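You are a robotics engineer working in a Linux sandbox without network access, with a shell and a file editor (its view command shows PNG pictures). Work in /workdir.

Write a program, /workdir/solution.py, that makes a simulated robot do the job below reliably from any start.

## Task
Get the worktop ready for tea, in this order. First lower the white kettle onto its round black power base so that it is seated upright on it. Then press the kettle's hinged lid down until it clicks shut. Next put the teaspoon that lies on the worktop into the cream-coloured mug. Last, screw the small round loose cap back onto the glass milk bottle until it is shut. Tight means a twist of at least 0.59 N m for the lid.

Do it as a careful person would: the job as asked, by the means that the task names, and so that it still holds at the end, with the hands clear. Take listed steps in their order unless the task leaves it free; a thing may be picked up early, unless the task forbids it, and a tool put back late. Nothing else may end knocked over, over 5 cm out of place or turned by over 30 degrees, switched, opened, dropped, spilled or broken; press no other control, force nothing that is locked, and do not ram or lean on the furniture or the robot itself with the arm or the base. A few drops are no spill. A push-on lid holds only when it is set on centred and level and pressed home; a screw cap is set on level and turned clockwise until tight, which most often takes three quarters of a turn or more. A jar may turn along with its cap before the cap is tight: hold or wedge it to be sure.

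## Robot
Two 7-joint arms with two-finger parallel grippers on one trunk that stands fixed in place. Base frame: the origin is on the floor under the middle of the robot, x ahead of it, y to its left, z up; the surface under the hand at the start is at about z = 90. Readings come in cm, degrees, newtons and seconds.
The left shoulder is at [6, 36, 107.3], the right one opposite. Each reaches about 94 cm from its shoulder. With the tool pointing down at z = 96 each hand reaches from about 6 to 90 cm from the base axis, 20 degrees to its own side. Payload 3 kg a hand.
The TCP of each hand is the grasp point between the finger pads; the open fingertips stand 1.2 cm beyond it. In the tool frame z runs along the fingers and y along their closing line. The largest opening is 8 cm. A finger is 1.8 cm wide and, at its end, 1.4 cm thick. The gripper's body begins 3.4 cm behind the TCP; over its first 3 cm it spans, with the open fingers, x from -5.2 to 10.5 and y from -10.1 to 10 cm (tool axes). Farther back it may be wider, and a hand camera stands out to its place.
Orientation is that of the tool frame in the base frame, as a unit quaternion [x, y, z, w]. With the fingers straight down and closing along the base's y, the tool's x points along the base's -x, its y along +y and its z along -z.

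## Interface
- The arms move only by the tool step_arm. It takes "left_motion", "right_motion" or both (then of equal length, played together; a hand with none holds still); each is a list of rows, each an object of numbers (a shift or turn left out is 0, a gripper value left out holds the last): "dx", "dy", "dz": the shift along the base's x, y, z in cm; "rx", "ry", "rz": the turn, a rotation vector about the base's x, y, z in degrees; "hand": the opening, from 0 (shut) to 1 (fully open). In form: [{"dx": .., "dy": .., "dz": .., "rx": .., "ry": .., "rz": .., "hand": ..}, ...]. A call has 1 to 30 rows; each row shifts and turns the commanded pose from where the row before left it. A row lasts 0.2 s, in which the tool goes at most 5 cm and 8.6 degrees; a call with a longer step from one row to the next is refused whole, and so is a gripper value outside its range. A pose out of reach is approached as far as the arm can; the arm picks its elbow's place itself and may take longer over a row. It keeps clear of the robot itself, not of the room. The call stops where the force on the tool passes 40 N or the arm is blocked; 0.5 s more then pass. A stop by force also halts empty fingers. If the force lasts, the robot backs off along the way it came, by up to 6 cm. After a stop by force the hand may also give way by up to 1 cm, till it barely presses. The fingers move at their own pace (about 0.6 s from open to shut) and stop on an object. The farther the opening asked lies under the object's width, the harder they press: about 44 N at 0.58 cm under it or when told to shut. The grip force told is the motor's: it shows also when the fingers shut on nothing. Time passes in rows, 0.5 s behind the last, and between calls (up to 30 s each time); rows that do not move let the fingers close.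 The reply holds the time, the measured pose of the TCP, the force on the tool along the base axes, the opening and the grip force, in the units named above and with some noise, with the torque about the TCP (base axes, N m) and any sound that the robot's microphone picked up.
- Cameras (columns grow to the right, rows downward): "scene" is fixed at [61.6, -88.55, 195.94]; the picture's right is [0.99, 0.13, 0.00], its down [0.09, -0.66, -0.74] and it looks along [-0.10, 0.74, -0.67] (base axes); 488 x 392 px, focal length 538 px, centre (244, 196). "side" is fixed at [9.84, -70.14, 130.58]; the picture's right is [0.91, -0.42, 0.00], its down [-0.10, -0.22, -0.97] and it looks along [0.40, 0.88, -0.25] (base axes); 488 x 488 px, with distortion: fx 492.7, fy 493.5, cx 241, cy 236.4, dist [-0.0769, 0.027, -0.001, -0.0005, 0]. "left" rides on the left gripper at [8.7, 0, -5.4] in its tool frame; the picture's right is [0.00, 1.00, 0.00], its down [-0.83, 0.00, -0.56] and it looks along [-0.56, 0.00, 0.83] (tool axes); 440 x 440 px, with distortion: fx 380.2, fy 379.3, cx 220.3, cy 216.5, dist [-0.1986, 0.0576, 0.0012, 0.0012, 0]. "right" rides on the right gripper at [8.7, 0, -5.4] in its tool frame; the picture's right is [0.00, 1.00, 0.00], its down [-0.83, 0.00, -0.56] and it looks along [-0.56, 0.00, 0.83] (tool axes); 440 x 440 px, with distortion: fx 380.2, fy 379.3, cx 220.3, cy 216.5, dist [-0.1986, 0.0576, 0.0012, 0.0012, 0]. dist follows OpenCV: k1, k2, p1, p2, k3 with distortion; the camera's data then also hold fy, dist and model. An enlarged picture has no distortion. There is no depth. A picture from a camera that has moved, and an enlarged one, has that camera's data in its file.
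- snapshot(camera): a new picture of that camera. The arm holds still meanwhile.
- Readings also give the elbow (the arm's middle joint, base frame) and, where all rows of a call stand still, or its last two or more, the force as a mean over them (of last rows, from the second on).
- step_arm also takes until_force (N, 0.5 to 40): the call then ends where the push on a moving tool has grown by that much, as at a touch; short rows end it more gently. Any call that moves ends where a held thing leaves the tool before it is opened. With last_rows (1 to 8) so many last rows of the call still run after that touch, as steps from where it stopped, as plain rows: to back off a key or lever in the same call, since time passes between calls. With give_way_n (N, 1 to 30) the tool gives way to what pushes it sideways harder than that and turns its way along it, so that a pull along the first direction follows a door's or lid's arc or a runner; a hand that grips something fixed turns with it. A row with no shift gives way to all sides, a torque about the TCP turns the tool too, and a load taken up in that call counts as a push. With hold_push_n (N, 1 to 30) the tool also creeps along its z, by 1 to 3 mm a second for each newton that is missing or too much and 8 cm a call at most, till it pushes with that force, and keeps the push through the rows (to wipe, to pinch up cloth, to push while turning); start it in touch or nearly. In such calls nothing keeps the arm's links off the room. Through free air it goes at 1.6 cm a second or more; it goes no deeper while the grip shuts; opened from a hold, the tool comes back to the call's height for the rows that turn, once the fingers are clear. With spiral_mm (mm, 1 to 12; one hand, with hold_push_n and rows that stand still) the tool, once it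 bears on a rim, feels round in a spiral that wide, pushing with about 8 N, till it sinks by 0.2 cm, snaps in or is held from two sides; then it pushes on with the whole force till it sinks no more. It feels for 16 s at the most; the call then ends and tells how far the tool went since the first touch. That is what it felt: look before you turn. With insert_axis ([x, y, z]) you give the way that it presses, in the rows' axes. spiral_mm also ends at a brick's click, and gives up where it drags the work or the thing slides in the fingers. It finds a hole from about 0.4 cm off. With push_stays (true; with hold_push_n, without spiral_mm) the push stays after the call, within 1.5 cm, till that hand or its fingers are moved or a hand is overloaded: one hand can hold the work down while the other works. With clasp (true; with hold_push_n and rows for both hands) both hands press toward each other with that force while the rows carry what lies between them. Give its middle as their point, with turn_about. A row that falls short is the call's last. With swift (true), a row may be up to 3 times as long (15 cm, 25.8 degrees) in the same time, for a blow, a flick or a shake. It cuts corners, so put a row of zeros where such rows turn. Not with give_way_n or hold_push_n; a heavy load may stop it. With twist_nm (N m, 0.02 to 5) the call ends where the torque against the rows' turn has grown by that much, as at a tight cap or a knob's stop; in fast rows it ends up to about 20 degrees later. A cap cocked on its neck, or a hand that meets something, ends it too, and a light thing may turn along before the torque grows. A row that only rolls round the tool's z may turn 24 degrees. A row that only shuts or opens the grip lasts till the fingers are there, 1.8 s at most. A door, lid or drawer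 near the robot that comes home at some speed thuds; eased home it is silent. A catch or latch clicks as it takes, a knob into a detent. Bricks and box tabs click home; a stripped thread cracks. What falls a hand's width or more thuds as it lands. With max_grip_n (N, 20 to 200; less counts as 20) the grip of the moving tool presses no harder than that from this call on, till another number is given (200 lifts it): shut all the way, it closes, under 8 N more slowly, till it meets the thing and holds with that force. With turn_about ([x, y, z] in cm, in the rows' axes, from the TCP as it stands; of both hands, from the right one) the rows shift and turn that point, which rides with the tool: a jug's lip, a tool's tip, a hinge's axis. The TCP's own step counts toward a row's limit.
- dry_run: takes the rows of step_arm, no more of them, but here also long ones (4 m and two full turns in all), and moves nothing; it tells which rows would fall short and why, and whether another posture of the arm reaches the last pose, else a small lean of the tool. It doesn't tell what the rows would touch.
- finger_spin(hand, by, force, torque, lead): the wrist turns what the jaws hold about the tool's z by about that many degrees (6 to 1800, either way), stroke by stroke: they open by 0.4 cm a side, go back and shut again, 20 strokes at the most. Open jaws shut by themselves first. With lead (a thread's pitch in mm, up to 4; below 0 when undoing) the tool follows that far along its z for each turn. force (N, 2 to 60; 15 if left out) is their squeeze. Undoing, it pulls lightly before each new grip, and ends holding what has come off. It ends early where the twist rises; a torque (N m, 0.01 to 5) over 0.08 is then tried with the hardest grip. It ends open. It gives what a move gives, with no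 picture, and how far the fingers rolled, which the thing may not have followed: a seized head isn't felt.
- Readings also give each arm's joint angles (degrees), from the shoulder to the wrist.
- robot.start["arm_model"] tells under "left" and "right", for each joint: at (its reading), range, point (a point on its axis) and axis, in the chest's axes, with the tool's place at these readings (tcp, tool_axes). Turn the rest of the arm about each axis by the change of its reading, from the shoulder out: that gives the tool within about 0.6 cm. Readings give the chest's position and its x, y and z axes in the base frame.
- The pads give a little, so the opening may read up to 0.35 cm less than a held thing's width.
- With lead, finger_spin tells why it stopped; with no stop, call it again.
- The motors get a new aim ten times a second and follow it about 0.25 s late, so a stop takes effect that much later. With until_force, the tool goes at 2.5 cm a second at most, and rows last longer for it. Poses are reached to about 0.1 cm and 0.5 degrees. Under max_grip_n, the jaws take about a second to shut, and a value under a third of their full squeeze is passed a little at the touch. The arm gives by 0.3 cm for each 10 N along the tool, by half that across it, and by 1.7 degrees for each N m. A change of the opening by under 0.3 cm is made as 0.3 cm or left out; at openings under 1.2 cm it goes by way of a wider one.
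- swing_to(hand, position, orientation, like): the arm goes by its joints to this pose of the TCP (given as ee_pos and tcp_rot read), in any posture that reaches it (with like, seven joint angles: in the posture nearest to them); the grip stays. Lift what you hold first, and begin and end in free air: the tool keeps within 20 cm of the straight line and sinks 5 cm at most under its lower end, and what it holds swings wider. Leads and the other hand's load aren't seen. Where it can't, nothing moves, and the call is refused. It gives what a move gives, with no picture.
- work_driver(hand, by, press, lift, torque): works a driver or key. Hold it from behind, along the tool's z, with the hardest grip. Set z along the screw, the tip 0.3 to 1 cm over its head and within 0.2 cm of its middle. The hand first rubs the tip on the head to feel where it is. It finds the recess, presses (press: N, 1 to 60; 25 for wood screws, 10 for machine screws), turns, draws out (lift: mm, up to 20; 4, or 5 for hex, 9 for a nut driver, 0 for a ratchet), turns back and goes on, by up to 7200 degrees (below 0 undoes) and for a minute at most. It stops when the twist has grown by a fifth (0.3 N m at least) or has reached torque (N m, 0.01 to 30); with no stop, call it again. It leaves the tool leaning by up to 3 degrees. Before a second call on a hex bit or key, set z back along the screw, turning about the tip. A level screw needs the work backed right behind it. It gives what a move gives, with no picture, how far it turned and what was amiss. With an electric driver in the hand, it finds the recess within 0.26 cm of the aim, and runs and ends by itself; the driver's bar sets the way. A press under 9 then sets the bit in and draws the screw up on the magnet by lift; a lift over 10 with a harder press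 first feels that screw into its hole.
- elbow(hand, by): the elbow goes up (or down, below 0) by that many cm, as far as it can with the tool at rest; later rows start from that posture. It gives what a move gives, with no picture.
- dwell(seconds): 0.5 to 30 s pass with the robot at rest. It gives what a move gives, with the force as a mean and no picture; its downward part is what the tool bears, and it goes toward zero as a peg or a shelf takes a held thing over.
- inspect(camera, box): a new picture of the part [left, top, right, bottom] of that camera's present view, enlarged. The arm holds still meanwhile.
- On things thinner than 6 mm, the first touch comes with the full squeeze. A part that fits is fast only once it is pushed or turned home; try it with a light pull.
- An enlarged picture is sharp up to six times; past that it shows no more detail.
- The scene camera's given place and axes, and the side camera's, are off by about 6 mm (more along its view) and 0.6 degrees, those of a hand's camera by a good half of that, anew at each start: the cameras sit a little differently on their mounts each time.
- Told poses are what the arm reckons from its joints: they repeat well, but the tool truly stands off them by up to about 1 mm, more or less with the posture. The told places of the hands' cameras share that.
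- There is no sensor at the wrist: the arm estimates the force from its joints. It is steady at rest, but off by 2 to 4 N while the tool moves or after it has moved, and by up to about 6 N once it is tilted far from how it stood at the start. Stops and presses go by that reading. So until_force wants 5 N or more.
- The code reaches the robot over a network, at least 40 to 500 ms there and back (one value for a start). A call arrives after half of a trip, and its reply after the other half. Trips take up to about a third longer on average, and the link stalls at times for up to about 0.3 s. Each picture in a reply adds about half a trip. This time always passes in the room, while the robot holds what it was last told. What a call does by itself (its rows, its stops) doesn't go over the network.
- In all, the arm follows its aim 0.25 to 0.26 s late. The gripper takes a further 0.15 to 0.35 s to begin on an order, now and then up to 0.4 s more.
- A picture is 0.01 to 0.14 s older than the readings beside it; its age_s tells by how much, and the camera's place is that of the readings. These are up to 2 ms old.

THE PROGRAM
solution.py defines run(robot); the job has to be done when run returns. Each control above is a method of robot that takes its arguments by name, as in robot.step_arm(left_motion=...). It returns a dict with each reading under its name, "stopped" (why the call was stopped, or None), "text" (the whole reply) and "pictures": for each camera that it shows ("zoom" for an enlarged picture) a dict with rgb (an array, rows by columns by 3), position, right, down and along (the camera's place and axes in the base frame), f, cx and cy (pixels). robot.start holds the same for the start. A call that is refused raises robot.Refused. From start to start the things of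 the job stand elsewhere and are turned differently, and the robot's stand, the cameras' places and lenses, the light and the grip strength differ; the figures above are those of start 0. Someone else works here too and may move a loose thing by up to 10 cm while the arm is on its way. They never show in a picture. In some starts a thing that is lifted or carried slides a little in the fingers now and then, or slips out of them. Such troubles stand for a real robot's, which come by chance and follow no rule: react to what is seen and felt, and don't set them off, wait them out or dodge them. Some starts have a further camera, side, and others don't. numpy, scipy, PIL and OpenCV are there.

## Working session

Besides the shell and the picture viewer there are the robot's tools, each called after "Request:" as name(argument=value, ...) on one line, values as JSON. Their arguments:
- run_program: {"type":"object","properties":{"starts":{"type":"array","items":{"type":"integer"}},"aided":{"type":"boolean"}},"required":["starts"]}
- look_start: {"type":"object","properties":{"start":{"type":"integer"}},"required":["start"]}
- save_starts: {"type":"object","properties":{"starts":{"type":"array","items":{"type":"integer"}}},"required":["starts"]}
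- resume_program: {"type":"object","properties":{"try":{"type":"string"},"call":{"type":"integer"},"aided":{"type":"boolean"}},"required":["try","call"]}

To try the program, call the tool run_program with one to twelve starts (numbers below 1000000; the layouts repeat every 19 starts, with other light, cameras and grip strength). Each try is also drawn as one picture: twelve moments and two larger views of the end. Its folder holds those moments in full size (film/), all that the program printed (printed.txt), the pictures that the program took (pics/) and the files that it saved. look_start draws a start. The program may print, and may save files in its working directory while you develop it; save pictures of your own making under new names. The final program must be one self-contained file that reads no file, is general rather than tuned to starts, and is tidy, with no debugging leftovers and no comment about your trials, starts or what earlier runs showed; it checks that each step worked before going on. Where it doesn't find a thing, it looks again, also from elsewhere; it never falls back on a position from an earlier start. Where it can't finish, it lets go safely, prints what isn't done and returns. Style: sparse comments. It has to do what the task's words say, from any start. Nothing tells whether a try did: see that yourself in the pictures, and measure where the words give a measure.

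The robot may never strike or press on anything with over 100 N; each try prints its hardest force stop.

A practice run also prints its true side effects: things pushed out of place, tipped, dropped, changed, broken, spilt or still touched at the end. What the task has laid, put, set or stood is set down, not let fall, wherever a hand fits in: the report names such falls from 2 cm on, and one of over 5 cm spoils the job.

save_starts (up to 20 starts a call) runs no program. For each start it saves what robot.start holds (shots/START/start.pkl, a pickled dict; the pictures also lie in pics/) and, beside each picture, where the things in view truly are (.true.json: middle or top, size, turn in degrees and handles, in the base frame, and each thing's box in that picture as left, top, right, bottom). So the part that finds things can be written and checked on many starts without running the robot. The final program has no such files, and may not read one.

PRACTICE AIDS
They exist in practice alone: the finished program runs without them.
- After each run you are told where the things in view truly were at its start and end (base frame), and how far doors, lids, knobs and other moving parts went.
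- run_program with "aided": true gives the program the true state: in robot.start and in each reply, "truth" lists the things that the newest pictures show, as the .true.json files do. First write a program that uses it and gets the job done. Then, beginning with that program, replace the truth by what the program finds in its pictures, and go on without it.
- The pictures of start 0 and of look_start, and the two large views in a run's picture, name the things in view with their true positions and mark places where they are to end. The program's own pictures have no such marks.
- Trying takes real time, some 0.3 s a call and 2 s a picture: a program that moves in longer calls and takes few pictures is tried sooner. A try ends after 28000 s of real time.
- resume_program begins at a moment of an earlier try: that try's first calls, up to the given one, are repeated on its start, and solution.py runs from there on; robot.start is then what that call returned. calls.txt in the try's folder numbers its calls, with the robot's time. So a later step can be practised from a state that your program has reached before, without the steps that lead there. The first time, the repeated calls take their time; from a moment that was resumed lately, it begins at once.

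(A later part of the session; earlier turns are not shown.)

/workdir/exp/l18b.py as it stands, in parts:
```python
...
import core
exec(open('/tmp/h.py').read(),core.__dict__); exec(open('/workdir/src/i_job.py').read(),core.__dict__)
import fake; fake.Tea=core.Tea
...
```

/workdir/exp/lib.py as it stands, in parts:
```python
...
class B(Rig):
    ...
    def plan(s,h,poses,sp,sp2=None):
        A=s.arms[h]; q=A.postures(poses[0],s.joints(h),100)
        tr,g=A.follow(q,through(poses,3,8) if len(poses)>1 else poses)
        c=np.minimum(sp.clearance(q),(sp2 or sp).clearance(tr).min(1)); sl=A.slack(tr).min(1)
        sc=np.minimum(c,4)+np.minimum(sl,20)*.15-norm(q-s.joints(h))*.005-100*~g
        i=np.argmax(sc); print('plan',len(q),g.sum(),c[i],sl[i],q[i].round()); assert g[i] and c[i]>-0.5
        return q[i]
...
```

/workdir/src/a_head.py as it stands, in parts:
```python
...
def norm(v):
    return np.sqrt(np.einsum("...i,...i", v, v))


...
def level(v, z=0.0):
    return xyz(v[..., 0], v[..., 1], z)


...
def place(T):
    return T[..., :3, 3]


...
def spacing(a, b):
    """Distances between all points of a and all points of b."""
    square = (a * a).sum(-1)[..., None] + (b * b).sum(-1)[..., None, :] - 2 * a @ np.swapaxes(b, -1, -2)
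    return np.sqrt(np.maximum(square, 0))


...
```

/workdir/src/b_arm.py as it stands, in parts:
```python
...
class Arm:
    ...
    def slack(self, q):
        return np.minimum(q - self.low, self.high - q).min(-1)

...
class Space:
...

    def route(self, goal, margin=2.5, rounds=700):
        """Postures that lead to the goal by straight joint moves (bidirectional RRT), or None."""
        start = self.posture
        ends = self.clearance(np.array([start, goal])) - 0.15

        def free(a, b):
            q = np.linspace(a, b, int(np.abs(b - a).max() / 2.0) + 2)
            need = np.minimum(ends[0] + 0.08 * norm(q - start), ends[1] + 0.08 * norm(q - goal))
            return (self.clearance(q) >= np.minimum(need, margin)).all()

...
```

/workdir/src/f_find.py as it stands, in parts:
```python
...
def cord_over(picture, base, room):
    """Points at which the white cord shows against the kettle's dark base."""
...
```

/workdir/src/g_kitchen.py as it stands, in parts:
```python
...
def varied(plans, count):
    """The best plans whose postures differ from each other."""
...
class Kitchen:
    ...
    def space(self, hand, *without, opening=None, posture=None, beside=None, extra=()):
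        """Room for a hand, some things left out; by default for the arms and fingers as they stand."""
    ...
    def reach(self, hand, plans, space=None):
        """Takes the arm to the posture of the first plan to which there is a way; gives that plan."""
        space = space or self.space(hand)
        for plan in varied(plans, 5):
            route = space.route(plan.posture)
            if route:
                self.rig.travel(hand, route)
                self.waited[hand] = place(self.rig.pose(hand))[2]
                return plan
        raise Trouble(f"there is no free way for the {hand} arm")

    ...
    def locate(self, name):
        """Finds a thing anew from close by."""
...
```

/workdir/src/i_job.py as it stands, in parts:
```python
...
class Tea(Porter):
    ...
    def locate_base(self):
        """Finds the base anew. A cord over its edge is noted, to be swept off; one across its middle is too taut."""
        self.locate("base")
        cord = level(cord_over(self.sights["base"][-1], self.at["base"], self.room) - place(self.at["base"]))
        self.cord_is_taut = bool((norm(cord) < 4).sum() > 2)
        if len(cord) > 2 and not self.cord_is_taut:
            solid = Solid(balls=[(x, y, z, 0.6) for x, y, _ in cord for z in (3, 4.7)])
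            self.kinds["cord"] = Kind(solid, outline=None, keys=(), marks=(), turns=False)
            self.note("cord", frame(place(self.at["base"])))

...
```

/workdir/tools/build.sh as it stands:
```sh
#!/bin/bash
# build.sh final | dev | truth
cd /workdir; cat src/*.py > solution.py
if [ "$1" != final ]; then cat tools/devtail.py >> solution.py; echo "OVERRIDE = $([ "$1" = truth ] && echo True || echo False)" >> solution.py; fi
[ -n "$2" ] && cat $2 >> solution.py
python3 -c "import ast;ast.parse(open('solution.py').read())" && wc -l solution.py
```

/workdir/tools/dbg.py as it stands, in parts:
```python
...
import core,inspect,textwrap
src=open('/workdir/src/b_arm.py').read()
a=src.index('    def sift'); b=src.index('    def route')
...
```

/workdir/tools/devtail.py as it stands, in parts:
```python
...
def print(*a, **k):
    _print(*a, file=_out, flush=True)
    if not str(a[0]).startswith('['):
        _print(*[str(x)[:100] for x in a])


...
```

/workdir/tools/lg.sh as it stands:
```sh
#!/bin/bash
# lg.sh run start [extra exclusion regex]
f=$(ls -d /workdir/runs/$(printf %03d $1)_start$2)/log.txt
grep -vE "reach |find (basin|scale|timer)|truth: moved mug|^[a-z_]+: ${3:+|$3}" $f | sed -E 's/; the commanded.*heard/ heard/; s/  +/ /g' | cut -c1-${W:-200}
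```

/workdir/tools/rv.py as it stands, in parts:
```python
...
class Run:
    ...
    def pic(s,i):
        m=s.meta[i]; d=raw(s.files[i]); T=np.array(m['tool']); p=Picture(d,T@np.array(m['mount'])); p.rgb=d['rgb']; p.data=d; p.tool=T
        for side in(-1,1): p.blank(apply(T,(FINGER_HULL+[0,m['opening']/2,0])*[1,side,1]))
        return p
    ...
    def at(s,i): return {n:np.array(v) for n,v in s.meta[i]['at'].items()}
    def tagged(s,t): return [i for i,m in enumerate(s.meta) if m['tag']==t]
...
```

```bash
cd /workdir && sed -n '/screwed/,$p' runs/040_start59/log.txt | grep -v "find " | cut -c1-200 | head -50
```

```text
[479.0 #285 p58] screwed 0.77 sweep 260 [ 38.14   0.52 109.43]
[479.0 #285 p58] twists -8 -15 -6 -1 -15 -1 4 -11 7 -3 -9 -9 -9 1 -8 -8 57 70
[479.0 #285 p58] sides 0 3 3 3 2 5 4 4 5 5 4 4 4 3 5 3 3 3
[481.5 #286 p58] let go [0.12, -0.02, -0.07] [0.2, -1.3, 0.4]
[487.9 #289 p58] ===== return_bottle
[487.9 #289 p58] TROUBLE there is no free way for the left arm
return_bottle: there is no free way for the left arm
[487.9 #289 p58] ===== return_bottle
[487.9 #289 p58] TROUBLE there is no free way for the left arm
return_bottle: there is no free way for the left arm
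[487.9 #289 p58] ===== return_bottle
[508.2 #299 p58] reach left n 314 score 8.6 [  6. -19.  -2.  96. -17. 123. -10.] off 0.3
[511.8 #302 p59] reach left n 312 score 7.4 [ 16.   9. -11.  81. -38.  75. -79.] off 0.9
[514.5 #305 p60] reach left n 289 score 7.3 [ 38.  -4.  -1.  88. -28. 104. -91.] off 7.9
[516.9 #308 p61] reach left n 302 score 8.8 [ 38.   3.   3.  83. -39.  85. -92.] off 6.0
[520.3 #311 p62] reach right n 301 score 8.0 [-14. -31.  12. 109.  17. 116. -19.] off 0.2
[529.5 #315 p63] surveyed; room [104.67  66.69  90.  ] -0.0504226244065094 None
[530.9 #316 p63] reach left n 403 score 6.5 [ 28. -28.  18.  93.   3. 120.  -0.] off 0.2
[533.4 #319 p64] carry bottle left from [38.01  0.68 90.  ] yaw [-0. -0.] to [65.42  6.22 90.  ] entry [0. 0.] lifts [1 1 1 1 1 1 1 1 1 1 1 1] open 7.0
[538.9 #321 p64] reach left n 337 score 3.9 [ 72.  18.   4. 102. -48. 112. -42.] off 1.6
[539.9 #323 p65] confirm bottle 0.41 err [-0.23  0.13  0.  ] yaw -0.0 tilt 0
[543.7 #326 p66] confirm bottle 0.54 err [0.02 0.07 0.  ] yaw -0.0 tilt 0
[548.4 #328 p66] grip left 4.35 43.0 [ 38.33   0.62 105.96]
[562.2 #336 p66] set_down left -0.01 [-0.6, 2.4, -4.2] [-0.03, 0.09, 0.26] 4.35
[567.5 #339 p66] legs [1.3 w4.35  t1] [1.3 w4.35  t0] [1.4 w4.35  t0] [1.2 w4.35  t0] [1.4 w4.35  t0] [1.3 w4.35  t0] [1.3 w4.35  t0]
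[569.3 #340 p66] reach left n 467 score 6.4 [ 47.   2.   9.  86. -51.  94. -79.] off 5.6
[570.3 #342 p67] ===== stand_clear
All done.
[573.2 #343 p67] end; cpu 114
```

```bash
cd /workdir && cat > exp/chord.py <<'E'
import sys; sys.path.insert(0,'/workdir/tools')
from rv import *
for d in sorted(glob.glob('/workdir/runs/0*_start*')):
    n,s=os.path.basename(d).split('_start')
    if int(n)<17 or int(s)%19 not in (5,13,18) or not os.path.exists(d+'/meta.json') or (n,s)==('035','18'): continue
    R=Run(n,s)
    for i in R.tagged('locate base')[:1]:
        if i+1>=len(R.meta): B=R.at(i).get('base')
        else: B=R.at(i+1).get('base')
        c=level(cord_over(R.pic(i),B,R.room)-place(B))
        if len(c)<3: print(n,s,'none'); continue
        D=spacing(c,c); a,b=np.unravel_index(D.argmax(),D.shape)
        print(n,s,int(s)%19,len(c),'nearest %.1f'%norm(c).min(),'span %.1f'%D.max(),'chord %.1f'%norm((c[a]+c[b])/2),'mean %.1f'%norm(c.mean(0)))
E
python3 exp/chord.py; grep -h -A1 "set_down [a-z]* .* [23]\.[0-9]*$" runs/0[2-4]*/log.txt | grep "grip " | awk '{for(i=1;i<=NF;i++) if($i=="grip") print $(i+2)}' | awk '$1<1.5{k=($1<0.05?"none":($1<0.35?"rolled":"flat")); n[k]++} END{for(k in n) print k,n[k]}'
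```

```text
018 5 5 66 nearest 3.3 span 12.0 chord 5.3 mean 4.2
026 13 13 10 nearest 7.7 span 3.6 chord 7.7 mean 7.8
026 18 18 61 nearest 0.4 span 15.2 chord 0.8 mean 0.9
035 13 13 9 nearest 7.5 span 4.0 chord 7.6 mean 7.7
036 13 13 14 nearest 7.4 span 4.0 chord 7.6 mean 7.5
036 18 18 56 nearest 0.6 span 15.1 chord 1.0 mean 1.0
037 13 13 14 nearest 7.2 span 3.8 chord 7.6 mean 7.5
037 18 18 58 nearest 0.4 span 14.9 chord 0.9 mean 1.0
038 18 18 57 nearest 0.4 span 15.1 chord 0.9 mean 1.1
038 37 18 58 nearest 0.6 span 15.0 chord 1.1 mean 1.1
039 18 18 59 nearest 0.9 span 15.3 chord 1.2 mean 1.3
039 37 18 50 nearest 0.8 span 15.3 chord 1.2 mean 1.2
040 62 5 69 nearest 1.8 span 12.7 chord 4.6 mean 3.0
none 2
flat 33
```

```bash
cd /workdir && python3 - <<'E'
def rep(p,a,b):
    s=open(p).read(); assert s.count(a)==1,(p,a); open(p,'w').write(s.replace(a,b))
rep('src/i_job.py','''        """Finds the base anew. A cord over its edge is noted, to be swept off; one across its middle is too taut."""
        self.locate("base")
        cord = level(cord_over(self.sights["base"][-1], self.at["base"], self.room) - place(self.at["base"]))
        self.cord_is_taut = bool((norm(cord) < 4).sum() > 2)
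        if len(cord) > 2 and not self.cord_is_taut:
            solid''','''        """Finds the base anew. A cord over one side is noted, to be swept off; one right across it has no slack."""
        self.locate("base")
        cord = level(cord_over(self.sights["base"][-1], self.at["base"], self.room) - place(self.at["base"]))
        ends = max(itertools.combinations(cord, 2), key=lambda pair: norm(pair[0] - pair[1]), default=None)
        self.cord_is_taut = len(cord) > 20 and bool(norm(np.mean(ends, 0)) < 2.8)
        if len(cord) > 2 and not self.cord_is_taut:
            solid''')
rep('src/b_arm.py','''    def route(self, goal, margin=2.5, rounds=700):''','''    def route(self, goal, margin, rounds=700):''')
rep('src/b_arm.py','''            need = np.minimum(ends[0] + 0.08 * norm(q - start), ends[1] + 0.08 * norm(q - goal))
''','''            need = np.minimum(ends[0] + margin * norm(q - start) / 30, ends[1] + margin * norm(q - goal) / 30)
''')
rep('src/g_kitchen.py','''        for plan in varied(plans, 5):
            route = space.route(plan.posture)
''','''        for margin, plan in itertools.product((2.5, 1.5, 0.8), varied(plans, 5)):
            route = space.route(plan.posture, margin)
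''')
E
grep -n "route(" tools/*.py exp/*.py | head; tools/build.sh dev
```

```text
exp/lib.py:39:        p=sp.route(s.joints(h),q); s.travel(h,p); print('route',len(p),'err',np.abs(s.joints(h)-q).max())
2141 solution.py
```

Request:
run_program(starts=[62,67,68,69,70,71,72,73,74,75], aided=true)

```text
start 62: the program ran to its end; ended at 635 s after 330 calls; force stops 0; side effects: none; picture: runs/044_start62/film.png
truly, at the start (base frame, cm): kettle middle [13.4, 77.2, 99.8], turned 130.0 degrees; kettle base top [57.0, 98.2, 91.7], turned 28.0 degrees; kettle lid middle [11.9, 78.9, 115.6], turned to 81.8 degrees (shut 0.0, open 82.0); teaspoon middle [56.7, 21.1, 90.7], turned 107.0 degrees; mug middle [41.2, 43.1, 94.7], turned 157.0 degrees; glass milk bottle middle [60.6, 58.9, 99.4], turned 63.0 degrees
truly, at the end (base frame, cm): kettle middle [53.9, 97.2, 101.4], turned -162.0 degrees; kettle base top [57.0, 98.2, 91.7], turned 28.0 degrees; kettle lid middle [56.6, 98.0, 111.5], turned to -0.0 degrees (shut 0.0, open 82.0); teaspoon middle [43.2, 40.7, 96.8], turned 104.0 degrees; mug middle [41.2, 43.1, 94.7], turned 157.0 degrees; glass milk bottle middle [60.2, 58.3, 99.4], turned 64.0 degrees
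truly, parts that move: kettle lid turns from 0 (shut) to 82 (open) degrees: 81.8 at the start, -0 to 82 on the way, -0 at the end; dial turns from 0 (shut) to 355 (open) degrees: 0 at the start, 0 to 0 on the way, 0 at the end; kettle switch turns from 0 (shut) to 14 (open) degrees: 0 at the start, 0 to 0 on the way, 0 at the end; kitchen scale tare button slides from 0 (shut) to 2 (open) mm: -0 at the start, -0 to -0 on the way, -0 at the end; left crockery cupboard door turns from 0 (shut) to 108 (open) degrees: 0 at the start, 0 to 0 on the way, 0 at the end; top drawer slides from 0 (shut) to 475 (open) mm: 0 at the start, 0 to 0 on the way, 0 at the end; second drawer slides from 0 (shut) to 475 (open) mm: 0 at the start, 0 to 0 on the way, 0 at the end; dishwasher program dial turns from 0 (shut) to 240 (open) degrees: 0 at the start, 0 to 0 on the way, 0 at the end
All done.

start 67: the program ran to its end; ended at 666 s after 313 calls; force stops 0; side effects: none; picture: runs/044_start67/film.png
truly, at the start (base frame, cm): kettle middle [48.3, 42.0, 99.8], turned -165.0 degrees; kettle base top [98.4, 29.0, 92.1], turned -109.0 degrees; kettle lid middle [46.2, 41.3, 115.6], turned to 81.8 degrees (shut 0.0, open 82.0); teaspoon middle [41.2, -16.8, 90.7], turned 80.0 degrees; mug middle [54.9, 6.9, 94.7], turned -16.0 degrees; glass milk bottle middle [53.4, -7.8, 99.4], turned -179.0 degrees; kettle switch middle [43.4, 50.6, 92.2], turned to 0.0 degrees (shut 0.0, open 14.0); dial middle [69.0, 48.0, 94.8], turned to 0.0 degrees (shut 0.0, open 355.0)
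truly, at the end (base frame, cm): kettle middle [96.1, 30.7, 101.6], turned 143.0 degrees; kettle base top [98.6, 29.0, 92.0], turned -110.0 degrees; kettle lid middle [97.9, 29.2, 111.8], turned to -0.0 degrees (shut 0.0, open 82.0); teaspoon middle [52.3, 5.6, 97.0], turned 65.0 degrees; mug middle [54.9, 6.9, 94.7], turned -16.0 degrees; glass milk bottle middle [53.8, -7.9, 99.4], turned -177.0 degrees
truly, parts that move: kettle lid turns from 0 (shut) to 82 (open) degrees: 81.8 at the start, -0 to 82 on the way, -0 at the end; kettle switch turns from 0 (shut) to 14 (open) degrees: 0 at the start, 0 to 0 on the way, 0 at the end; dial turns from 0 (shut) to 355 (open) degrees: 0 at the start, 0 to 0 on the way, 0 at the end; kitchen scale tare button slides from 0 (shut) to 2 (open) mm: -0 at the start, -0 to -0 on the way, -0 at the end; top drawer slides from 0 (shut) to 475 (open) mm: 0 at the start, 0 to 0 on the way, 0 at the end; second drawer slides from 0 (shut) to 475 (open) mm: 0 at the start, 0 to 0 on the way, 0 at the end; dishwasher program dial turns from 0 (shut) to 240 (open) degrees: 0 at the start, 0 to 0 on the way, 0 at the end; crockery cupboard light button slides from 0 (shut) to 2 (open) mm: -0 at the start, -0 to -0 on the way, -0 at the end
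All done.

start 68: the program ran to its end; ended at 711 s after 352 calls; force stops 0; side effects: none; picture: runs/044_start68/film.png
truly, at the start (base frame, cm): kettle middle [52.1, 36.8, 99.8], turned 112.0 degrees; kettle base top [98.2, 47.1, 91.7], turned -145.0 degrees; kettle lid middle [51.2, 38.8, 115.6], turned to 81.8 degrees (shut 0.0, open 82.0); teaspoon middle [50.1, -10.4, 90.7], turned -97.0 degrees; mug middle [62.1, 10.0, 94.7], turned -74.0 degrees; glass milk bottle middle [82.2, -8.8, 99.4], turned -117.0 degrees; crockery cupboard light button middle [88.4, -3.0, 140.6], slid to -0.0 (shut 0.0, open 0.2)
truly, at the end (base frame, cm): kettle middle [98.4, 43.8, 101.4], turned -84.0 degrees; kettle base top [98.2, 47.1, 91.7], turned -145.0 degrees; kettle lid middle [98.2, 46.6, 111.5], turned to -0.0 degrees (shut 0.0, open 82.0); teaspoon middle [63.1, 13.3, 97.1], turned -134.0 degrees; mug middle [62.1, 10.0, 94.7], turned -75.0 degrees; glass milk bottle middle [79.5, -6.3, 99.4], turned -121.0 degrees
truly, parts that move: kettle lid turns from 0 (shut) to 82 (open) degrees: 81.8 at the start, -0 to 82 on the way, -0 at the end; crockery cupboard light button slides from 0 (shut) to 2 (open) mm: -0 at the start, -0 to -0 on the way, -0 at the end; kitchen scale tare button slides from 0 (shut) to 2 (open) mm: -0 at the start, -0 to -0 on the way, -0 at the end; kettle switch turns from 0 (shut) to 14 (open) degrees: 0 at the start, 0 to 0 on the way, 0 at the end; dial turns from 0 (shut) to 355 (open) degrees: 0 at the start, 0 to 0 on the way, 0 at the end; left crockery cupboard door turns from 0 (shut) to 108 (open) degrees: 0 at the start, 0 to 0 on the way, 0 at the end; top drawer slides from 0 (shut)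 to 475 (open) mm: 0 at the start, 0 to 0 on the way, 0 at the end; second drawer slides from 0 (shut) to 475 (open) mm: 0 at the start, 0 to 0 on the way, 0 at the end
All done.

start 69: the program ran to its end; ended at 673 s after 356 calls; force stops 0; side effects: none; picture: runs/044_start69/film.png
truly, at the start (base frame, cm): kettle middle [56.4, 31.8, 99.8], turned 76.0 degrees; kettle base top [95.8, 41.3, 91.7], turned -33.0 degrees; kettle lid middle [56.9, 33.9, 115.6], turned to 81.8 degrees (shut 0.0, open 82.0); teaspoon middle [55.2, -5.8, 90.7], turned -173.0 degrees; mug middle [70.1, 5.6, 94.7], turned 175.0 degrees; glass milk bottle middle [78.9, -4.8, 99.4], turned 162.0 degrees; kettle switch middle [66.4, 31.8, 92.2], turned to 0.0 degrees (shut 0.0, open 14.0)
truly, at the end (base frame, cm): kettle middle [96.0, 38.4, 101.4], turned -85.0 degrees; kettle base top [95.8, 41.3, 91.7], turned -33.0 degrees; kettle lid middle [95.9, 41.2, 111.5], turned to -0.0 degrees (shut 0.0, open 82.0); teaspoon middle [73.8, 4.1, 97.1], turned 149.0 degrees; mug middle [70.2, 5.5, 94.7], turned 174.0 degrees; glass milk bottle middle [79.0, -4.8, 99.4], turned 161.0 degrees
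truly, parts that move: kettle lid turns from 0 (shut) to 82 (open) degrees: 81.8 at the start, -0 to 82 on the way, -0 at the end; kettle switch turns from 0 (shut) to 14 (open) degrees: 0 at the start, 0 to 0 on the way, 0 at the end; kitchen scale tare button slides from 0 (shut) to 2 (open) mm: -0 at the start, -0 to -0 on the way, -0 at the end; dial turns from 0 (shut) to 355 (open) degrees: 0 at the start, 0 to 0 on the way, 0 at the end; top drawer slides from 0 (shut) to 475 (open) mm: 0 at the start, 0 to 0 on the way, 0 at the end; right crockery cupboard door turns from 0 (shut) to 108 (open) degrees: 0 at the start, 0 to 0 on the way, 0 at the end
All done.

start 70: the program ran to its end; ended at 596 s after 320 calls; force stops 0; side effects: none; picture: runs/044_start70/film.png
truly, at the start (base frame, cm): kettle middle [52.4, 41.2, 99.8], turned -63.0 degrees; kettle base top [92.6, 44.6, 91.7], turned 120.0 degrees; kettle lid middle [53.4, 39.3, 115.6], turned to 81.8 degrees (shut 0.0, open 82.0); teaspoon middle [48.8, -25.5, 90.7], turned 142.0 degrees; mug middle [59.3, 8.6, 94.7], turned -114.0 degrees; glass milk bottle middle [82.8, 0.5, 99.4], turned -81.0 degrees; kettle switch middle [44.9, 34.6, 92.2], turned to 0.0 degrees (shut 0.0, open 14.0)
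truly, at the end (base frame, cm): kettle middle [92.7, 41.6, 101.4], turned -90.0 degrees; kettle base top [92.3, 44.4, 91.7], turned 121.0 degrees; kettle lid middle [92.7, 44.4, 111.5], turned to -0.0 degrees (shut 0.0, open 82.0); teaspoon middle [62.0, 10.4, 97.0], turned -178.0 degrees; mug middle [59.3, 8.7, 94.7], turned -113.0 degrees; glass milk bottle middle [82.2, -0.6, 99.4], turned -81.0 degrees
truly, parts that move: kettle lid turns from 0 (shut) to 82 (open) degrees: 81.8 at the start, -0 to 82 on the way, -0 at the end; kettle switch turns from 0 (shut) to 14 (open) degrees: 0 at the start, 0 to 0 on the way, 0 at the end; dial turns from 0 (shut) to 355 (open) degrees: 0 at the start, 0 to 0 on the way, 0 at the end; kitchen scale tare button slides from 0 (shut) to 2 (open) mm: -0 at the start, -0 to -0 on the way, -0 at the end; top drawer slides from 0 (shut) to 475 (open) mm: 0 at the start, 0 to 0 on the way, 0 at the end; second drawer slides from 0 (shut) to 475 (open) mm: 0 at the start, 0 to 0 on the way, 0 at the end; third drawer slides from 0 (shut) to 475 (open) mm: 0 at the start, 0 to 0 on the way, 0 at the end; left crockery cupboard door turns from 0 (shut) to 108 (open) degrees: 0 at the start, 0 to 0 on the way, 0 at the end
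All done.

start 71: the program ran to its end; ended at 776 s after 411 calls; force stops 0; side effects: none; picture: runs/044_start71/film.png
truly, at the start (base frame, cm): kettle middle [46.7, 49.4, 99.8], turned 69.0 degrees; kettle base top [93.8, 44.9, 91.7], turned -11.0 degrees; kettle lid middle [47.4, 51.5, 115.6], turned to 81.8 degrees (shut 0.0, open 82.0); teaspoon middle [57.6, -2.3, 90.7], turned -153.0 degrees; mug middle [54.2, 8.1, 94.7], turned -178.0 degrees; glass milk bottle middle [74.1, 0.6, 99.4], turned 130.0 degrees; kettle switch middle [56.6, 48.3, 92.2], turned to 0.0 degrees (shut 0.0, open 14.0)
truly, at the end (base frame, cm): kettle middle [94.4, 41.6, 101.4], turned -82.0 degrees; kettle base top [93.8, 44.9, 91.7], turned -11.0 degrees; kettle lid middle [94.1, 44.4, 111.5], turned to -0.0 degrees (shut 0.0, open 82.0); teaspoon middle [57.8, 9.4, 97.1], turned -134.0 degrees; mug middle [54.2, 8.0, 94.7], turned -178.0 degrees; glass milk bottle middle [74.1, 0.4, 99.4], turned 132.0 degrees
truly, parts that move: kettle lid turns from 0 (shut) to 82 (open) degrees: 81.8 at the start, -0 to 82 on the way, -0 at the end; kettle switch turns from 0 (shut) to 14 (open) degrees: 0 at the start, 0 to 0 on the way, 0 at the end; kitchen scale tare button slides from 0 (shut) to 2 (open) mm: -0 at the start, -0 to -0 on the way, -0 at the end; dial turns from 0 (shut) to 355 (open) degrees: 0 at the start, 0 to 0 on the way, 0 at the end; top drawer slides from 0 (shut) to 475 (open) mm: 0 at the start, 0 to 0 on the way, 0 at the end; second drawer slides from 0 (shut) to 475 (open) mm: 0 at the start, 0 to 0 on the way, 0 at the end; third drawer slides from 0 (shut) to 475 (open) mm: 0 at the start, 0 to 0 on the way, 0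 at the end
seat_kettle: the kettle is no longer where it was
All done.

start 72: the program ran to its end; ended at 588 s after 325 calls; force stops 0; side effects: none; picture: runs/044_start72/film.png
truly, at the start (base frame, cm): kettle middle [13.9, 70.7, 99.8], turned 20.0 degrees; kettle base top [47.0, 103.3, 91.7], turned -161.0 degrees; kettle lid middle [15.9, 71.5, 115.6], turned to 81.8 degrees (shut 0.0, open 82.0); teaspoon middle [45.0, 33.6, 90.7], turned -143.0 degrees; mug middle [38.4, 48.0, 94.7], turned -147.0 degrees; glass milk bottle middle [63.1, 50.4, 99.4], turned -143.0 degrees
truly, at the end (base frame, cm): kettle middle [49.6, 101.0, 101.4], turned -46.0 degrees; kettle base top [47.0, 103.3, 91.7], turned -161.0 degrees; kettle lid middle [47.7, 103.1, 111.5], turned to -0.0 degrees (shut 0.0, open 82.0); teaspoon middle [39.0, 50.8, 97.0], turned -65.0 degrees; mug middle [38.4, 48.0, 94.7], turned -147.0 degrees; glass milk bottle middle [63.3, 50.3, 99.4], turned -145.0 degrees
truly, parts that move: kettle lid turns from 0 (shut) to 82 (open) degrees: 81.8 at the start, -0 to 81.9 on the way, -0 at the end; kettle switch turns from 0 (shut) to 14 (open) degrees: 0 at the start, 0 to 0 on the way, 0 at the end; kitchen scale tare button slides from 0 (shut) to 2 (open) mm: -0 at the start, -0 to -0 on the way, -0 at the end; dial turns from 0 (shut) to 355 (open) degrees: 0 at the start, 0 to 0 on the way, 0 at the end; top drawer slides from 0 (shut) to 475 (open) mm: 0 at the start, 0 to 0 on the way, 0 at the end; second drawer slides from 0 (shut) to 475 (open) mm: 0 at the start, 0 to 0 on the way, 0 at the end; dishwasher program dial turns from 0 (shut) to 240 (open) degrees: 0 at the start, 0 to 0 on the way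, 0 at the end; left crockery cupboard door turns from 0 (shut) to 108 (open) degrees: 0 at the start, 0 to 0 on the way, 0 at the end
return_bottle: the left arm left its way: None
All done.

start 73: the program ran to its end; ended at 555 s after 310 calls; force stops 0; side effects: none; picture: runs/044_start73/film.png
truly, at the start (base frame, cm): kettle middle [44.4, 37.2, 99.8], turned 43.0 degrees; kettle base top [83.7, 36.5, 91.7], turned 176.0 degrees; kettle lid middle [45.9, 38.7, 115.6], turned to 81.8 degrees (shut 0.0, open 82.0); teaspoon middle [42.4, -10.1, 90.7], turned 4.0 degrees; mug middle [39.8, 4.0, 94.7], turned -152.0 degrees; glass milk bottle middle [65.9, -9.5, 99.4], turned -168.0 degrees; lid middle [50.0, -17.0, 90.6], turned -90.0 degrees; kitchen scale tare button middle [61.9, 9.5, 91.9], slid to -0.0 (shut 0.0, open 0.2)
truly, at the end (base frame, cm): kettle middle [84.3, 33.3, 101.4], turned -72.0 degrees; kettle base top [83.7, 36.5, 91.7], turned 176.0 degrees; kettle lid middle [83.5, 36.0, 111.5], turned to -0.0 degrees (shut 0.0, open 82.0); teaspoon middle [39.8, 3.1, 97.0], turned 58.0 degrees; mug middle [39.5, 3.9, 94.7], turned -153.0 degrees; glass milk bottle middle [65.9, -9.6, 99.4], turned -168.0 degrees
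truly, parts that move: kettle lid turns from 0 (shut) to 82 (open) degrees: 81.8 at the start, -0 to 81.9 on the way, -0 at the end; kitchen scale tare button slides from 0 (shut) to 2 (open) mm: -0 at the start, -0 to -0 on the way, -0 at the end; dial turns from 0 (shut) to 355 (open) degrees: 0 at the start, 0 to 0 on the way, 0 at the end; kettle switch turns from 0 (shut) to 14 (open) degrees: 0 at the start, 0 to 0 on the way, 0 at the end; left crockery cupboard door turns from 0 (shut) to 108 (open) degrees: 0 at the start, 0 to 0 on the way, 0 at the end; top drawer slides from 0 (shut) to 475 (open) mm: 0 at the start, 0 to 0 on the way, 0 at the end
All done.

start 74: the program ran to its end; ended at 539 s after 322 calls; force stops 0; side effects: none; picture: runs/044_start74/film.png
truly, at the start (base frame, cm): kettle middle [43.4, 36.3, 99.8], turned -4.0 degrees; kettle base top [94.5, 41.4, 91.7], turned 133.0 degrees; kettle lid middle [45.6, 36.2, 115.6], turned to 81.8 degrees (shut 0.0, open 82.0); teaspoon middle [44.8, -7.4, 90.7], turned 48.0 degrees; mug middle [46.3, 6.6, 94.7], turned 77.0 degrees; glass milk bottle middle [69.9, -4.6, 99.4], turned -118.0 degrees; crockery cupboard light button middle [78.4, -3.0, 140.6], slid to -0.0 (shut 0.0, open 0.2)
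truly, at the end (base frame, cm): kettle middle [93.7, 38.4, 101.4], turned -102.0 degrees; kettle base top [94.5, 41.4, 91.7], turned 133.0 degrees; kettle lid middle [94.3, 41.2, 111.5], turned to -0.0 degrees (shut 0.0, open 82.0); teaspoon middle [44.4, 3.7, 96.9], turned 37.0 degrees; mug middle [46.2, 6.6, 94.7], turned 78.0 degrees; glass milk bottle middle [70.0, -4.8, 99.4], turned -116.0 degrees
truly, parts that move: kettle lid turns from 0 (shut) to 82 (open) degrees: 81.8 at the start, -0 to 81.9 on the way, -0 at the end; crockery cupboard light button slides from 0 (shut) to 2 (open) mm: -0 at the start, -0 to -0 on the way, -0 at the end; dial turns from 0 (shut) to 355 (open) degrees: 0 at the start, 0 to 0 on the way, 0 at the end; kettle switch turns from 0 (shut) to 14 (open) degrees: 0 at the start, 0 to 0 on the way, 0 at the end; kitchen scale tare button slides from 0 (shut) to 2 (open) mm: -0 at the start, -0 to -0 on the way, -0 at the end; top drawer slides from 0 (shut) to 475 (open) mm: 0 at the start, 0 to 0 on the way, 0 at the end; second drawer slides from 0 (shut) to 475 (open) mm: 0 at the start, 0 to 0 on the way, 0 at the end; left crockery cupboard door turns from 0 (shut) to 108 (open) degrees: 0 at the start, 0 to 0 on the way, 0 at the end
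All done.

start 75: the program ran to its end; ended at 407 s after 251 calls; force stops 0; side effects: none; picture: runs/044_start75/film.png
truly, at the start (base frame, cm): kettle middle [49.7, 35.3, 99.8], turned -90.0 degrees; kettle base top [95.4, 52.1, 91.7], turned 37.0 degrees; kettle lid middle [49.8, 33.2, 115.6], turned to 81.8 degrees (shut 0.0, open 82.0); teaspoon middle [72.3, 2.1, 90.7], turned 45.0 degrees; mug middle [64.9, 36.1, 94.7], turned 97.0 degrees; glass milk bottle middle [45.1, 8.0, 99.4], turned 86.0 degrees
truly, at the end (base frame, cm): kettle middle [94.2, 47.8, 101.9], turned -96.0 degrees; kettle lid middle [93.6, 49.8, 112.1], turned to -0.0 degrees (shut 0.0, open 82.0); teaspoon middle [64.0, 32.9, 96.8], turned 48.0 degrees; mug middle [64.9, 36.1, 94.7], turned 97.0 degrees; glass milk bottle middle [45.0, 8.0, 99.4], turned 81.0 degrees; lid middle [45.0, 8.0, 108.6], turned 16.0 degrees
truly, parts that move: kettle lid turns from 0 (shut) to 82 (open) degrees: 81.8 at the start, -0 to 82 on the way, -0 at the end; kettle switch turns from 0 (shut) to 14 (open) degrees: 0 at the start, 0 to 0 on the way, -0 at the end; dial turns from 0 (shut) to 355 (open) degrees: 0 at the start, 0 to 0 on the way, 0 at the end; kitchen scale tare button slides from 0 (shut) to 2 (open) mm: -0 at the start, -0 to -0 on the way, -0 at the end; left crockery cupboard door turns from 0 (shut) to 108 (open) degrees: 0 at the start, 0 to 0 on the way, 0 at the end; top drawer slides from 0 (shut) to 475 (open) mm: 0 at the start, 0 to 0 on the way, 0 at the end; second drawer slides from 0 (shut) to 475 (open) mm: 0 at the start, 0 to 0 on the way, 0 at the end
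Not done: get the cord out from under the kettle
```

```bash
cd /workdir; cat > tools/sm.sh <<'E'
#!/bin/bash
# sm.sh RUN: one line per try
for d in /workdir/runs/$(printf %03d $1)_start*; do f=$d/log.txt; s=${d##*start}
echo "$s L$((s%19)) seat[$(grep -E 'set_down .*\| kettle|set_down left .* 2\.[3-6][0-9]?$' $f | awk '{for(i=1;i<=NF;i++) if($i=="set_down") printf "%s ",$(i+2)}')] click:$(grep -c 'heard: .*click' $f) inmug:$(grep spoon_in_mug $f | awk '{printf "%s ",$NF}') screwed:$(grep -o 'screwed [0-9.]*' $f | cut -d' ' -f2 | tr '\n' ' ') n$(grep '] twists' $f | awk '{printf "%d ",NF-5}') XXX:$(grep -c XXX $f) $(grep -o 'cpu.*' $f) $(grep TROUBLE $f | sed 's/.*TROUBLE/|/' | cut -c1-60 | tr '\n' ' ')"
done
E
chmod +x tools/sm.sh; tools/sm.sh 40 | cut -c1-250; tools/sm.sh 44; W=250 tools/lg.sh 44 75 'find|confirm|truth: moved' | sed -n '1,/= put_spoon/p'
```

```text
57 L0 seat[0.59 -0.21 ] click:1 inmug:0.74  screwed:0.87  n32  XXX:0 cpu 112 
58 L1 seat[0.00 -0.10 ] click:1 inmug:0.59  screwed:0.94  n19  XXX:0 cpu 113 
59 L2 seat[-0.16 -0.17 ] click:1 inmug:0.68  screwed:0.77  n17  XXX:0 cpu 114 | there is no free way for the left arm | there is no free way for the left arm 
60 L3 seat[0.17 -0.16 ] click:1 inmug:0.62  screwed:0.90  n21  XXX:0 cpu 113 
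61 L4 seat[-0.24 ] click:1 inmug:0.77  screwed:0.88  n18  XXX:0 cpu 84 
62 L5 seat[] click:0 inmug: screwed: n XXX:0 cpu 31 | there is no way to carry the kettle | the left arm left its way: stopped (left hand): the arm wa | the left arm left its way: stopped (left hand): the arm wa | the left arm left its way: stopped (
63 L6 seat[0.97 -0.08 ] click:1 inmug:0.63  screwed:0.88  n24  XXX:0 cpu 126 | the right hand does not hold the spoon 
64 L7 seat[-0.09 ] click:1 inmug:0.49  screwed:0.94  n20  XXX:0 cpu 87 | there is no free way for the right arm 
65 L8 seat[0.07 0.13 ] click:1 inmug:0.54  screwed:0.77  n25  XXX:0 cpu 104 
66 L9 seat[0.27 -0.15 ] click:1 inmug:0.88  screwed:0.91  n20  XXX:1 cpu 125 | the kettle slid in the fingers | the spoon does not come free 
62 L5 seat[0.01 0.50 -0.09 ] click:1 inmug:0.77  screwed:0.86  n19  XXX:0 cpu 104 
67 L10 seat[-0.03 ] click:1 inmug:0.65  screwed:0.87  n24  XXX:0 cpu 89 
68 L11 seat[0.19 -0.19 ] click:1 inmug:0.68  screwed:0.95  n19  XXX:0 cpu 104 
69 L12 seat[0.06 -0.09 ] click:1 inmug:0.50  screwed:0.86  n36  XXX:0 cpu 107 
70 L13 seat[-0.06 -0.15 ] click:1 inmug:0.58  screwed:0.86  n19  XXX:0 cpu 92 
71 L14 seat[0.02 -0.19 ] click:1 inmug:0.98  screwed:0.93  n25  XXX:1 cpu 139 | the kettle is no longer where it was 
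72 L15 seat[-0.14 ] click:1 inmug:0.63  screwed:0.92  n23  XXX:0 cpu 91 | the left arm left its way: None 
73 L16 seat[-0.12 ] click:1 inmug:0.57  screwed:1.02  n19  XXX:0 cpu 85 
74 L17 seat[-0.18 ] click:1 inmug:0.50  screwed:0.80  n25  XXX:0 cpu 86 
75 L18 seat[0.55 ] click:1 inmug:0.50  screwed:0.82  n33  XXX:0 cpu 56 
[ 6.4 #7 p3] room [109.72 61.78 90. ] -0.1432394487827058
[ 6.4 #7 p3] ===== seat_kettle
[ 35.1 #24 p8] surveyed; room [109.57 61.53 90. ] -0.0477464829275686 None
[ 42.7 #30 p10] cord 66 nearest 0.0 True | kettle [49.7 38.4 90. ] t 0 base [95.4 52.1 90. ] yaw 57.0 t 0
[ 42.7 #30 p10] carry kettle left from [49.75 38.54 90. ] yaw [-90. -96.] to [95.37 52.09 91.7 ] entry [0. 0.] lifts [1 1 8 8 8 8 8 8 8 4 4 4] open 4.6
[ 67.8 #41 p12] grip left 2.42 47.1 [ 49.49 29.85 107.89]
[110.8 #81 p25] set_down left 0.55 [-3.0, -1.7, -2.2] [-0.37, 0.07, -0.06] 2.4 | kettle [95.32 51.68 92.2 ] t 1 base [95.9 51.4 90. ] yaw 58.0 t 0
[117.1 #84 p25] legs [1.5 w2.40 s0.96 d0.2 p0.0 a1 t2] [1.3 w2.40 s0.93 d0.2 p0.0 a1 t1] [4.9 w2.40 s0.93 d0.2 p0.0 a1 t1] [7.8 w2.40 s0.93 d0.2 p0.0 a1 t1] [7.9 w2.40 s0.90 d0.4 p0.1 a1 t1] [7.8 w2.40 s0.88 d0.0 p0.0 a0 t0] [7.7 w2.40 s0.86 d0.1 p0.
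[121.2 #87 p26] ===== shut_lid
[123.6 #88 p26] grip left 0.0 33.1 [ 66.43 44.65 125.52]
[130.6 #90 p26] truth: kettle lid 82.0 -> -0.0
[130.6 #90 p26] step_arm stopped: heard: click
[138.5 #95 p27] lid marked 1.00
[144.1 #97 p27] step_arm stopped: stopped in row 14 (left hand): the force on the tool changed by as much as was asked heard: None
[145.0 #98 p27] ===== put_spoon
```

```bash
cd /workdir && sed -n '/screwed/,$p' runs/044_start72/log.txt | grep -v "find " | cut -c1-170 | head -14;  sed -n '/= cap_bottle/,$p' runs/044_start68/log.txt | grep -E "carry|bottle" | cut -c1-170 | head -24
```

```text
[443.4 #242 p51] screwed 0.92 sweep 310 [ 60.93  14.72 109.16]
[443.4 #242 p51] twists -13 -4 -18 1 -10 -11 4 -2 -4 -1 -3 -6 -10 -4 -6 4 45 64 71 62 66 48 46 85
[443.4 #242 p51] sides 3 2 1 1 2 1 1 1 2 2 2 1 2 3 3 2 1 1 1 2 2 2 2 3
[445.5 #243 p51] let go [-0.24, -0.01, -0.03] [-0.3, 1.4, -1.2]
[452.5 #246 p51] ===== return_bottle
[469.9 #254 p51] reach left n 167 score 7.9 [ 19. -27. -46.  96. -26. 135.  15.] off 3.1
[474.2 #257 p52] reach left n 216 score 7.0 [ -4.  -9. -45.  93.   2.  89.  42.] off 1.0
[477.8 #260 p53] reach left n 207 score 6.8 [ 21. -31. -51.  99.  17. 108.  90.] off 2.1
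[480.9 #263 p54] reach left n 165 score 8.6 [ 26. -23. -62.  96.  23.  96.  66.] off 0.5
[484.5 #266 p55] reach left n 145 score 8.4 [ 23. -32. -29. 117.  24.  85.  67.] off 1.4
[492.6 #269 p56] surveyed; room [ 44.46 124.21  90.  ] 45.21218303169515 None
[494.3 #270 p56] reach left n 374 score 6.3 [ 32. -18.  18. 104. -28. 104.  -6.] off 1.3
[497.6 #273 p57] carry bottle left from [60.61 14.94 90.  ] yaw [45. 45.] to [62.9  50.72 90.  ] entry [0. 0.] lifts [1 1 1 1 1 1 1 1 1 1 1 1] open 7.0
[503.4 #275 p57] legs
[367.8 #183 p40] ===== cap_bottle
[393.5 #199 p45] find bottle 0.41 err [ 0.41 -0.08  0.  ] yaw 0.0 tilt 0
[413.1 #208 p47] find bottle 0.47 err [ 0.53 -0.11  0.  ] yaw 0.0 tilt 0
[417.6 #210 p47] carry bottle right from [82.73 -8.91 90.  ] yaw [-0. -0.] to [54.53 -1.82 90.  ] entry [0. 0.] lifts [1 1 1 1 1 1 1 1 1 1 1 1] open 7.0
[449.1 #216 p48] confirm bottle 0.41 err [ 0.22 -0.05  0.  ] yaw 0.0 tilt 0
[453.7 #219 p49] confirm bottle 0.53 err [0.07 0.05 0.  ] yaw 0.0 tilt 0
[496.9 #241 p50] confirm bottle 0.50 err [0.24 0.05 0.  ] yaw 0.0 tilt 0
[501.6 #244 p51] confirm bottle 0.44 err [ 0.26 -0.06  0.  ] yaw 0.0 tilt 0
[539.8 #263 p54] confirm bottle 0.38 err [0.11 0.16 0.  ] yaw 0.0 tilt 0
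[605.6 #296 p54] ===== return_bottle
[639.0 #317 p59] find bottle 0.61 err [-0.08  0.1   0.  ] yaw 0.0 tilt 0
[652.9 #322 p60] find bottle 0.55 err [-0.03 -0.23  0.  ] yaw 0.0 tilt 0
[656.3 #323 p60] carry bottle right from [54.27 -2.23 90.  ] yaw [0. 0.] to [82.64 -7.59 90.  ] entry [0. 0.] lifts [1 1 1 1 1 1 1 1 1 1 1 1] open 7.0
[667.0 #329 p61] confirm bottle 0.56 err [0.08 0.01 0.  ] yaw 0.0 tilt 0
[671.8 #332 p62] confirm bottle 0.63 err [0.08 0.04 0.  ] yaw 0.0 tilt 0
[704.8 #350 p63] find bottle 0.53 err [-0.02  0.09  0.  ] yaw 0.0 tilt 0
```

```bash
cd /workdir && tail -12 runs/044_start68/log.txt | cut -c1-250; sed -n '/#273/,$p' runs/044_start72/log.txt | head -5 | cut -c1-200; sed -n 273,277p runs/044_start72/calls.txt; grep -h "off [0-9.]*$" runs/04[04]*/log.txt | awk '{print int($NF/5)*5}' | sort -n | uniq -c
```

```text
[656.3 #323 p60] carry bottle right from [54.27 -2.23 90.  ] yaw [0. 0.] to [82.64 -7.59 90.  ] entry [0. 0.] lifts [1 1 1 1 1 1 1 1 1 1 1 1] open 7.0
[665.7 #327 p60] reach right n 369 score 2.5 [  7. -16.  43. 141. -85.  43. -57.] off 0.5
[667.0 #329 p61] confirm bottle 0.56 err [0.08 0.01 0.  ] yaw 0.0 tilt 0
[671.8 #332 p62] confirm bottle 0.63 err [0.08 0.04 0.  ] yaw 0.0 tilt 0
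[676.8 #334 p62] grip right 4.3 44.1 [ 54.41  -1.96 106.  ]
[693.1 #343 p62] set_down right 1.21 [0.1, 0.5, -0.9] [0.0, -0.21, -0.13] 4.06
[701.3 #347 p62] legs [1.3 w4.30  t0] [1.3 w4.21  t5] [1.3 w4.14  t10] [1.2 w4.12  t12] [1.3 w4.11  t11] [1.2 w4.11  t11] [1.4 w4.11  t10]
[703.5 #348 p62] reach right n 416 score 5.7 [ 25. -12.   5. 122. -76.  31. -82.] off 1.6
[704.8 #350 p63] find bottle 0.53 err [-0.02  0.09  0.  ] yaw 0.0 tilt 0
[704.8 #350 p63] ===== stand_clear
All done.
[710.9 #352 p63] end; cpu 104
[497.6 #273 p57] carry bottle left from [60.61 14.94 90.  ] yaw [45. 45.] to [62.9  50.72 90.  ] entry [0. 0.] lifts [1 1 1 1 1 1 1 1 1 1 1 1] open 7.0
[503.4 #275 p57] legs
[503.4 #275 p57] TROUBLE the left arm left its way: None
return_bottle: the left arm left its way: None
[503.4 #275 p57] ===== return_bottle
273 497.6 s swing_to
274 501.3 s step_arm
275 503.4 s swing_to
276 505.6 s swing_to
277 507.9 s swing_to
    782 0
     69 5
      8 10
      2 15
```

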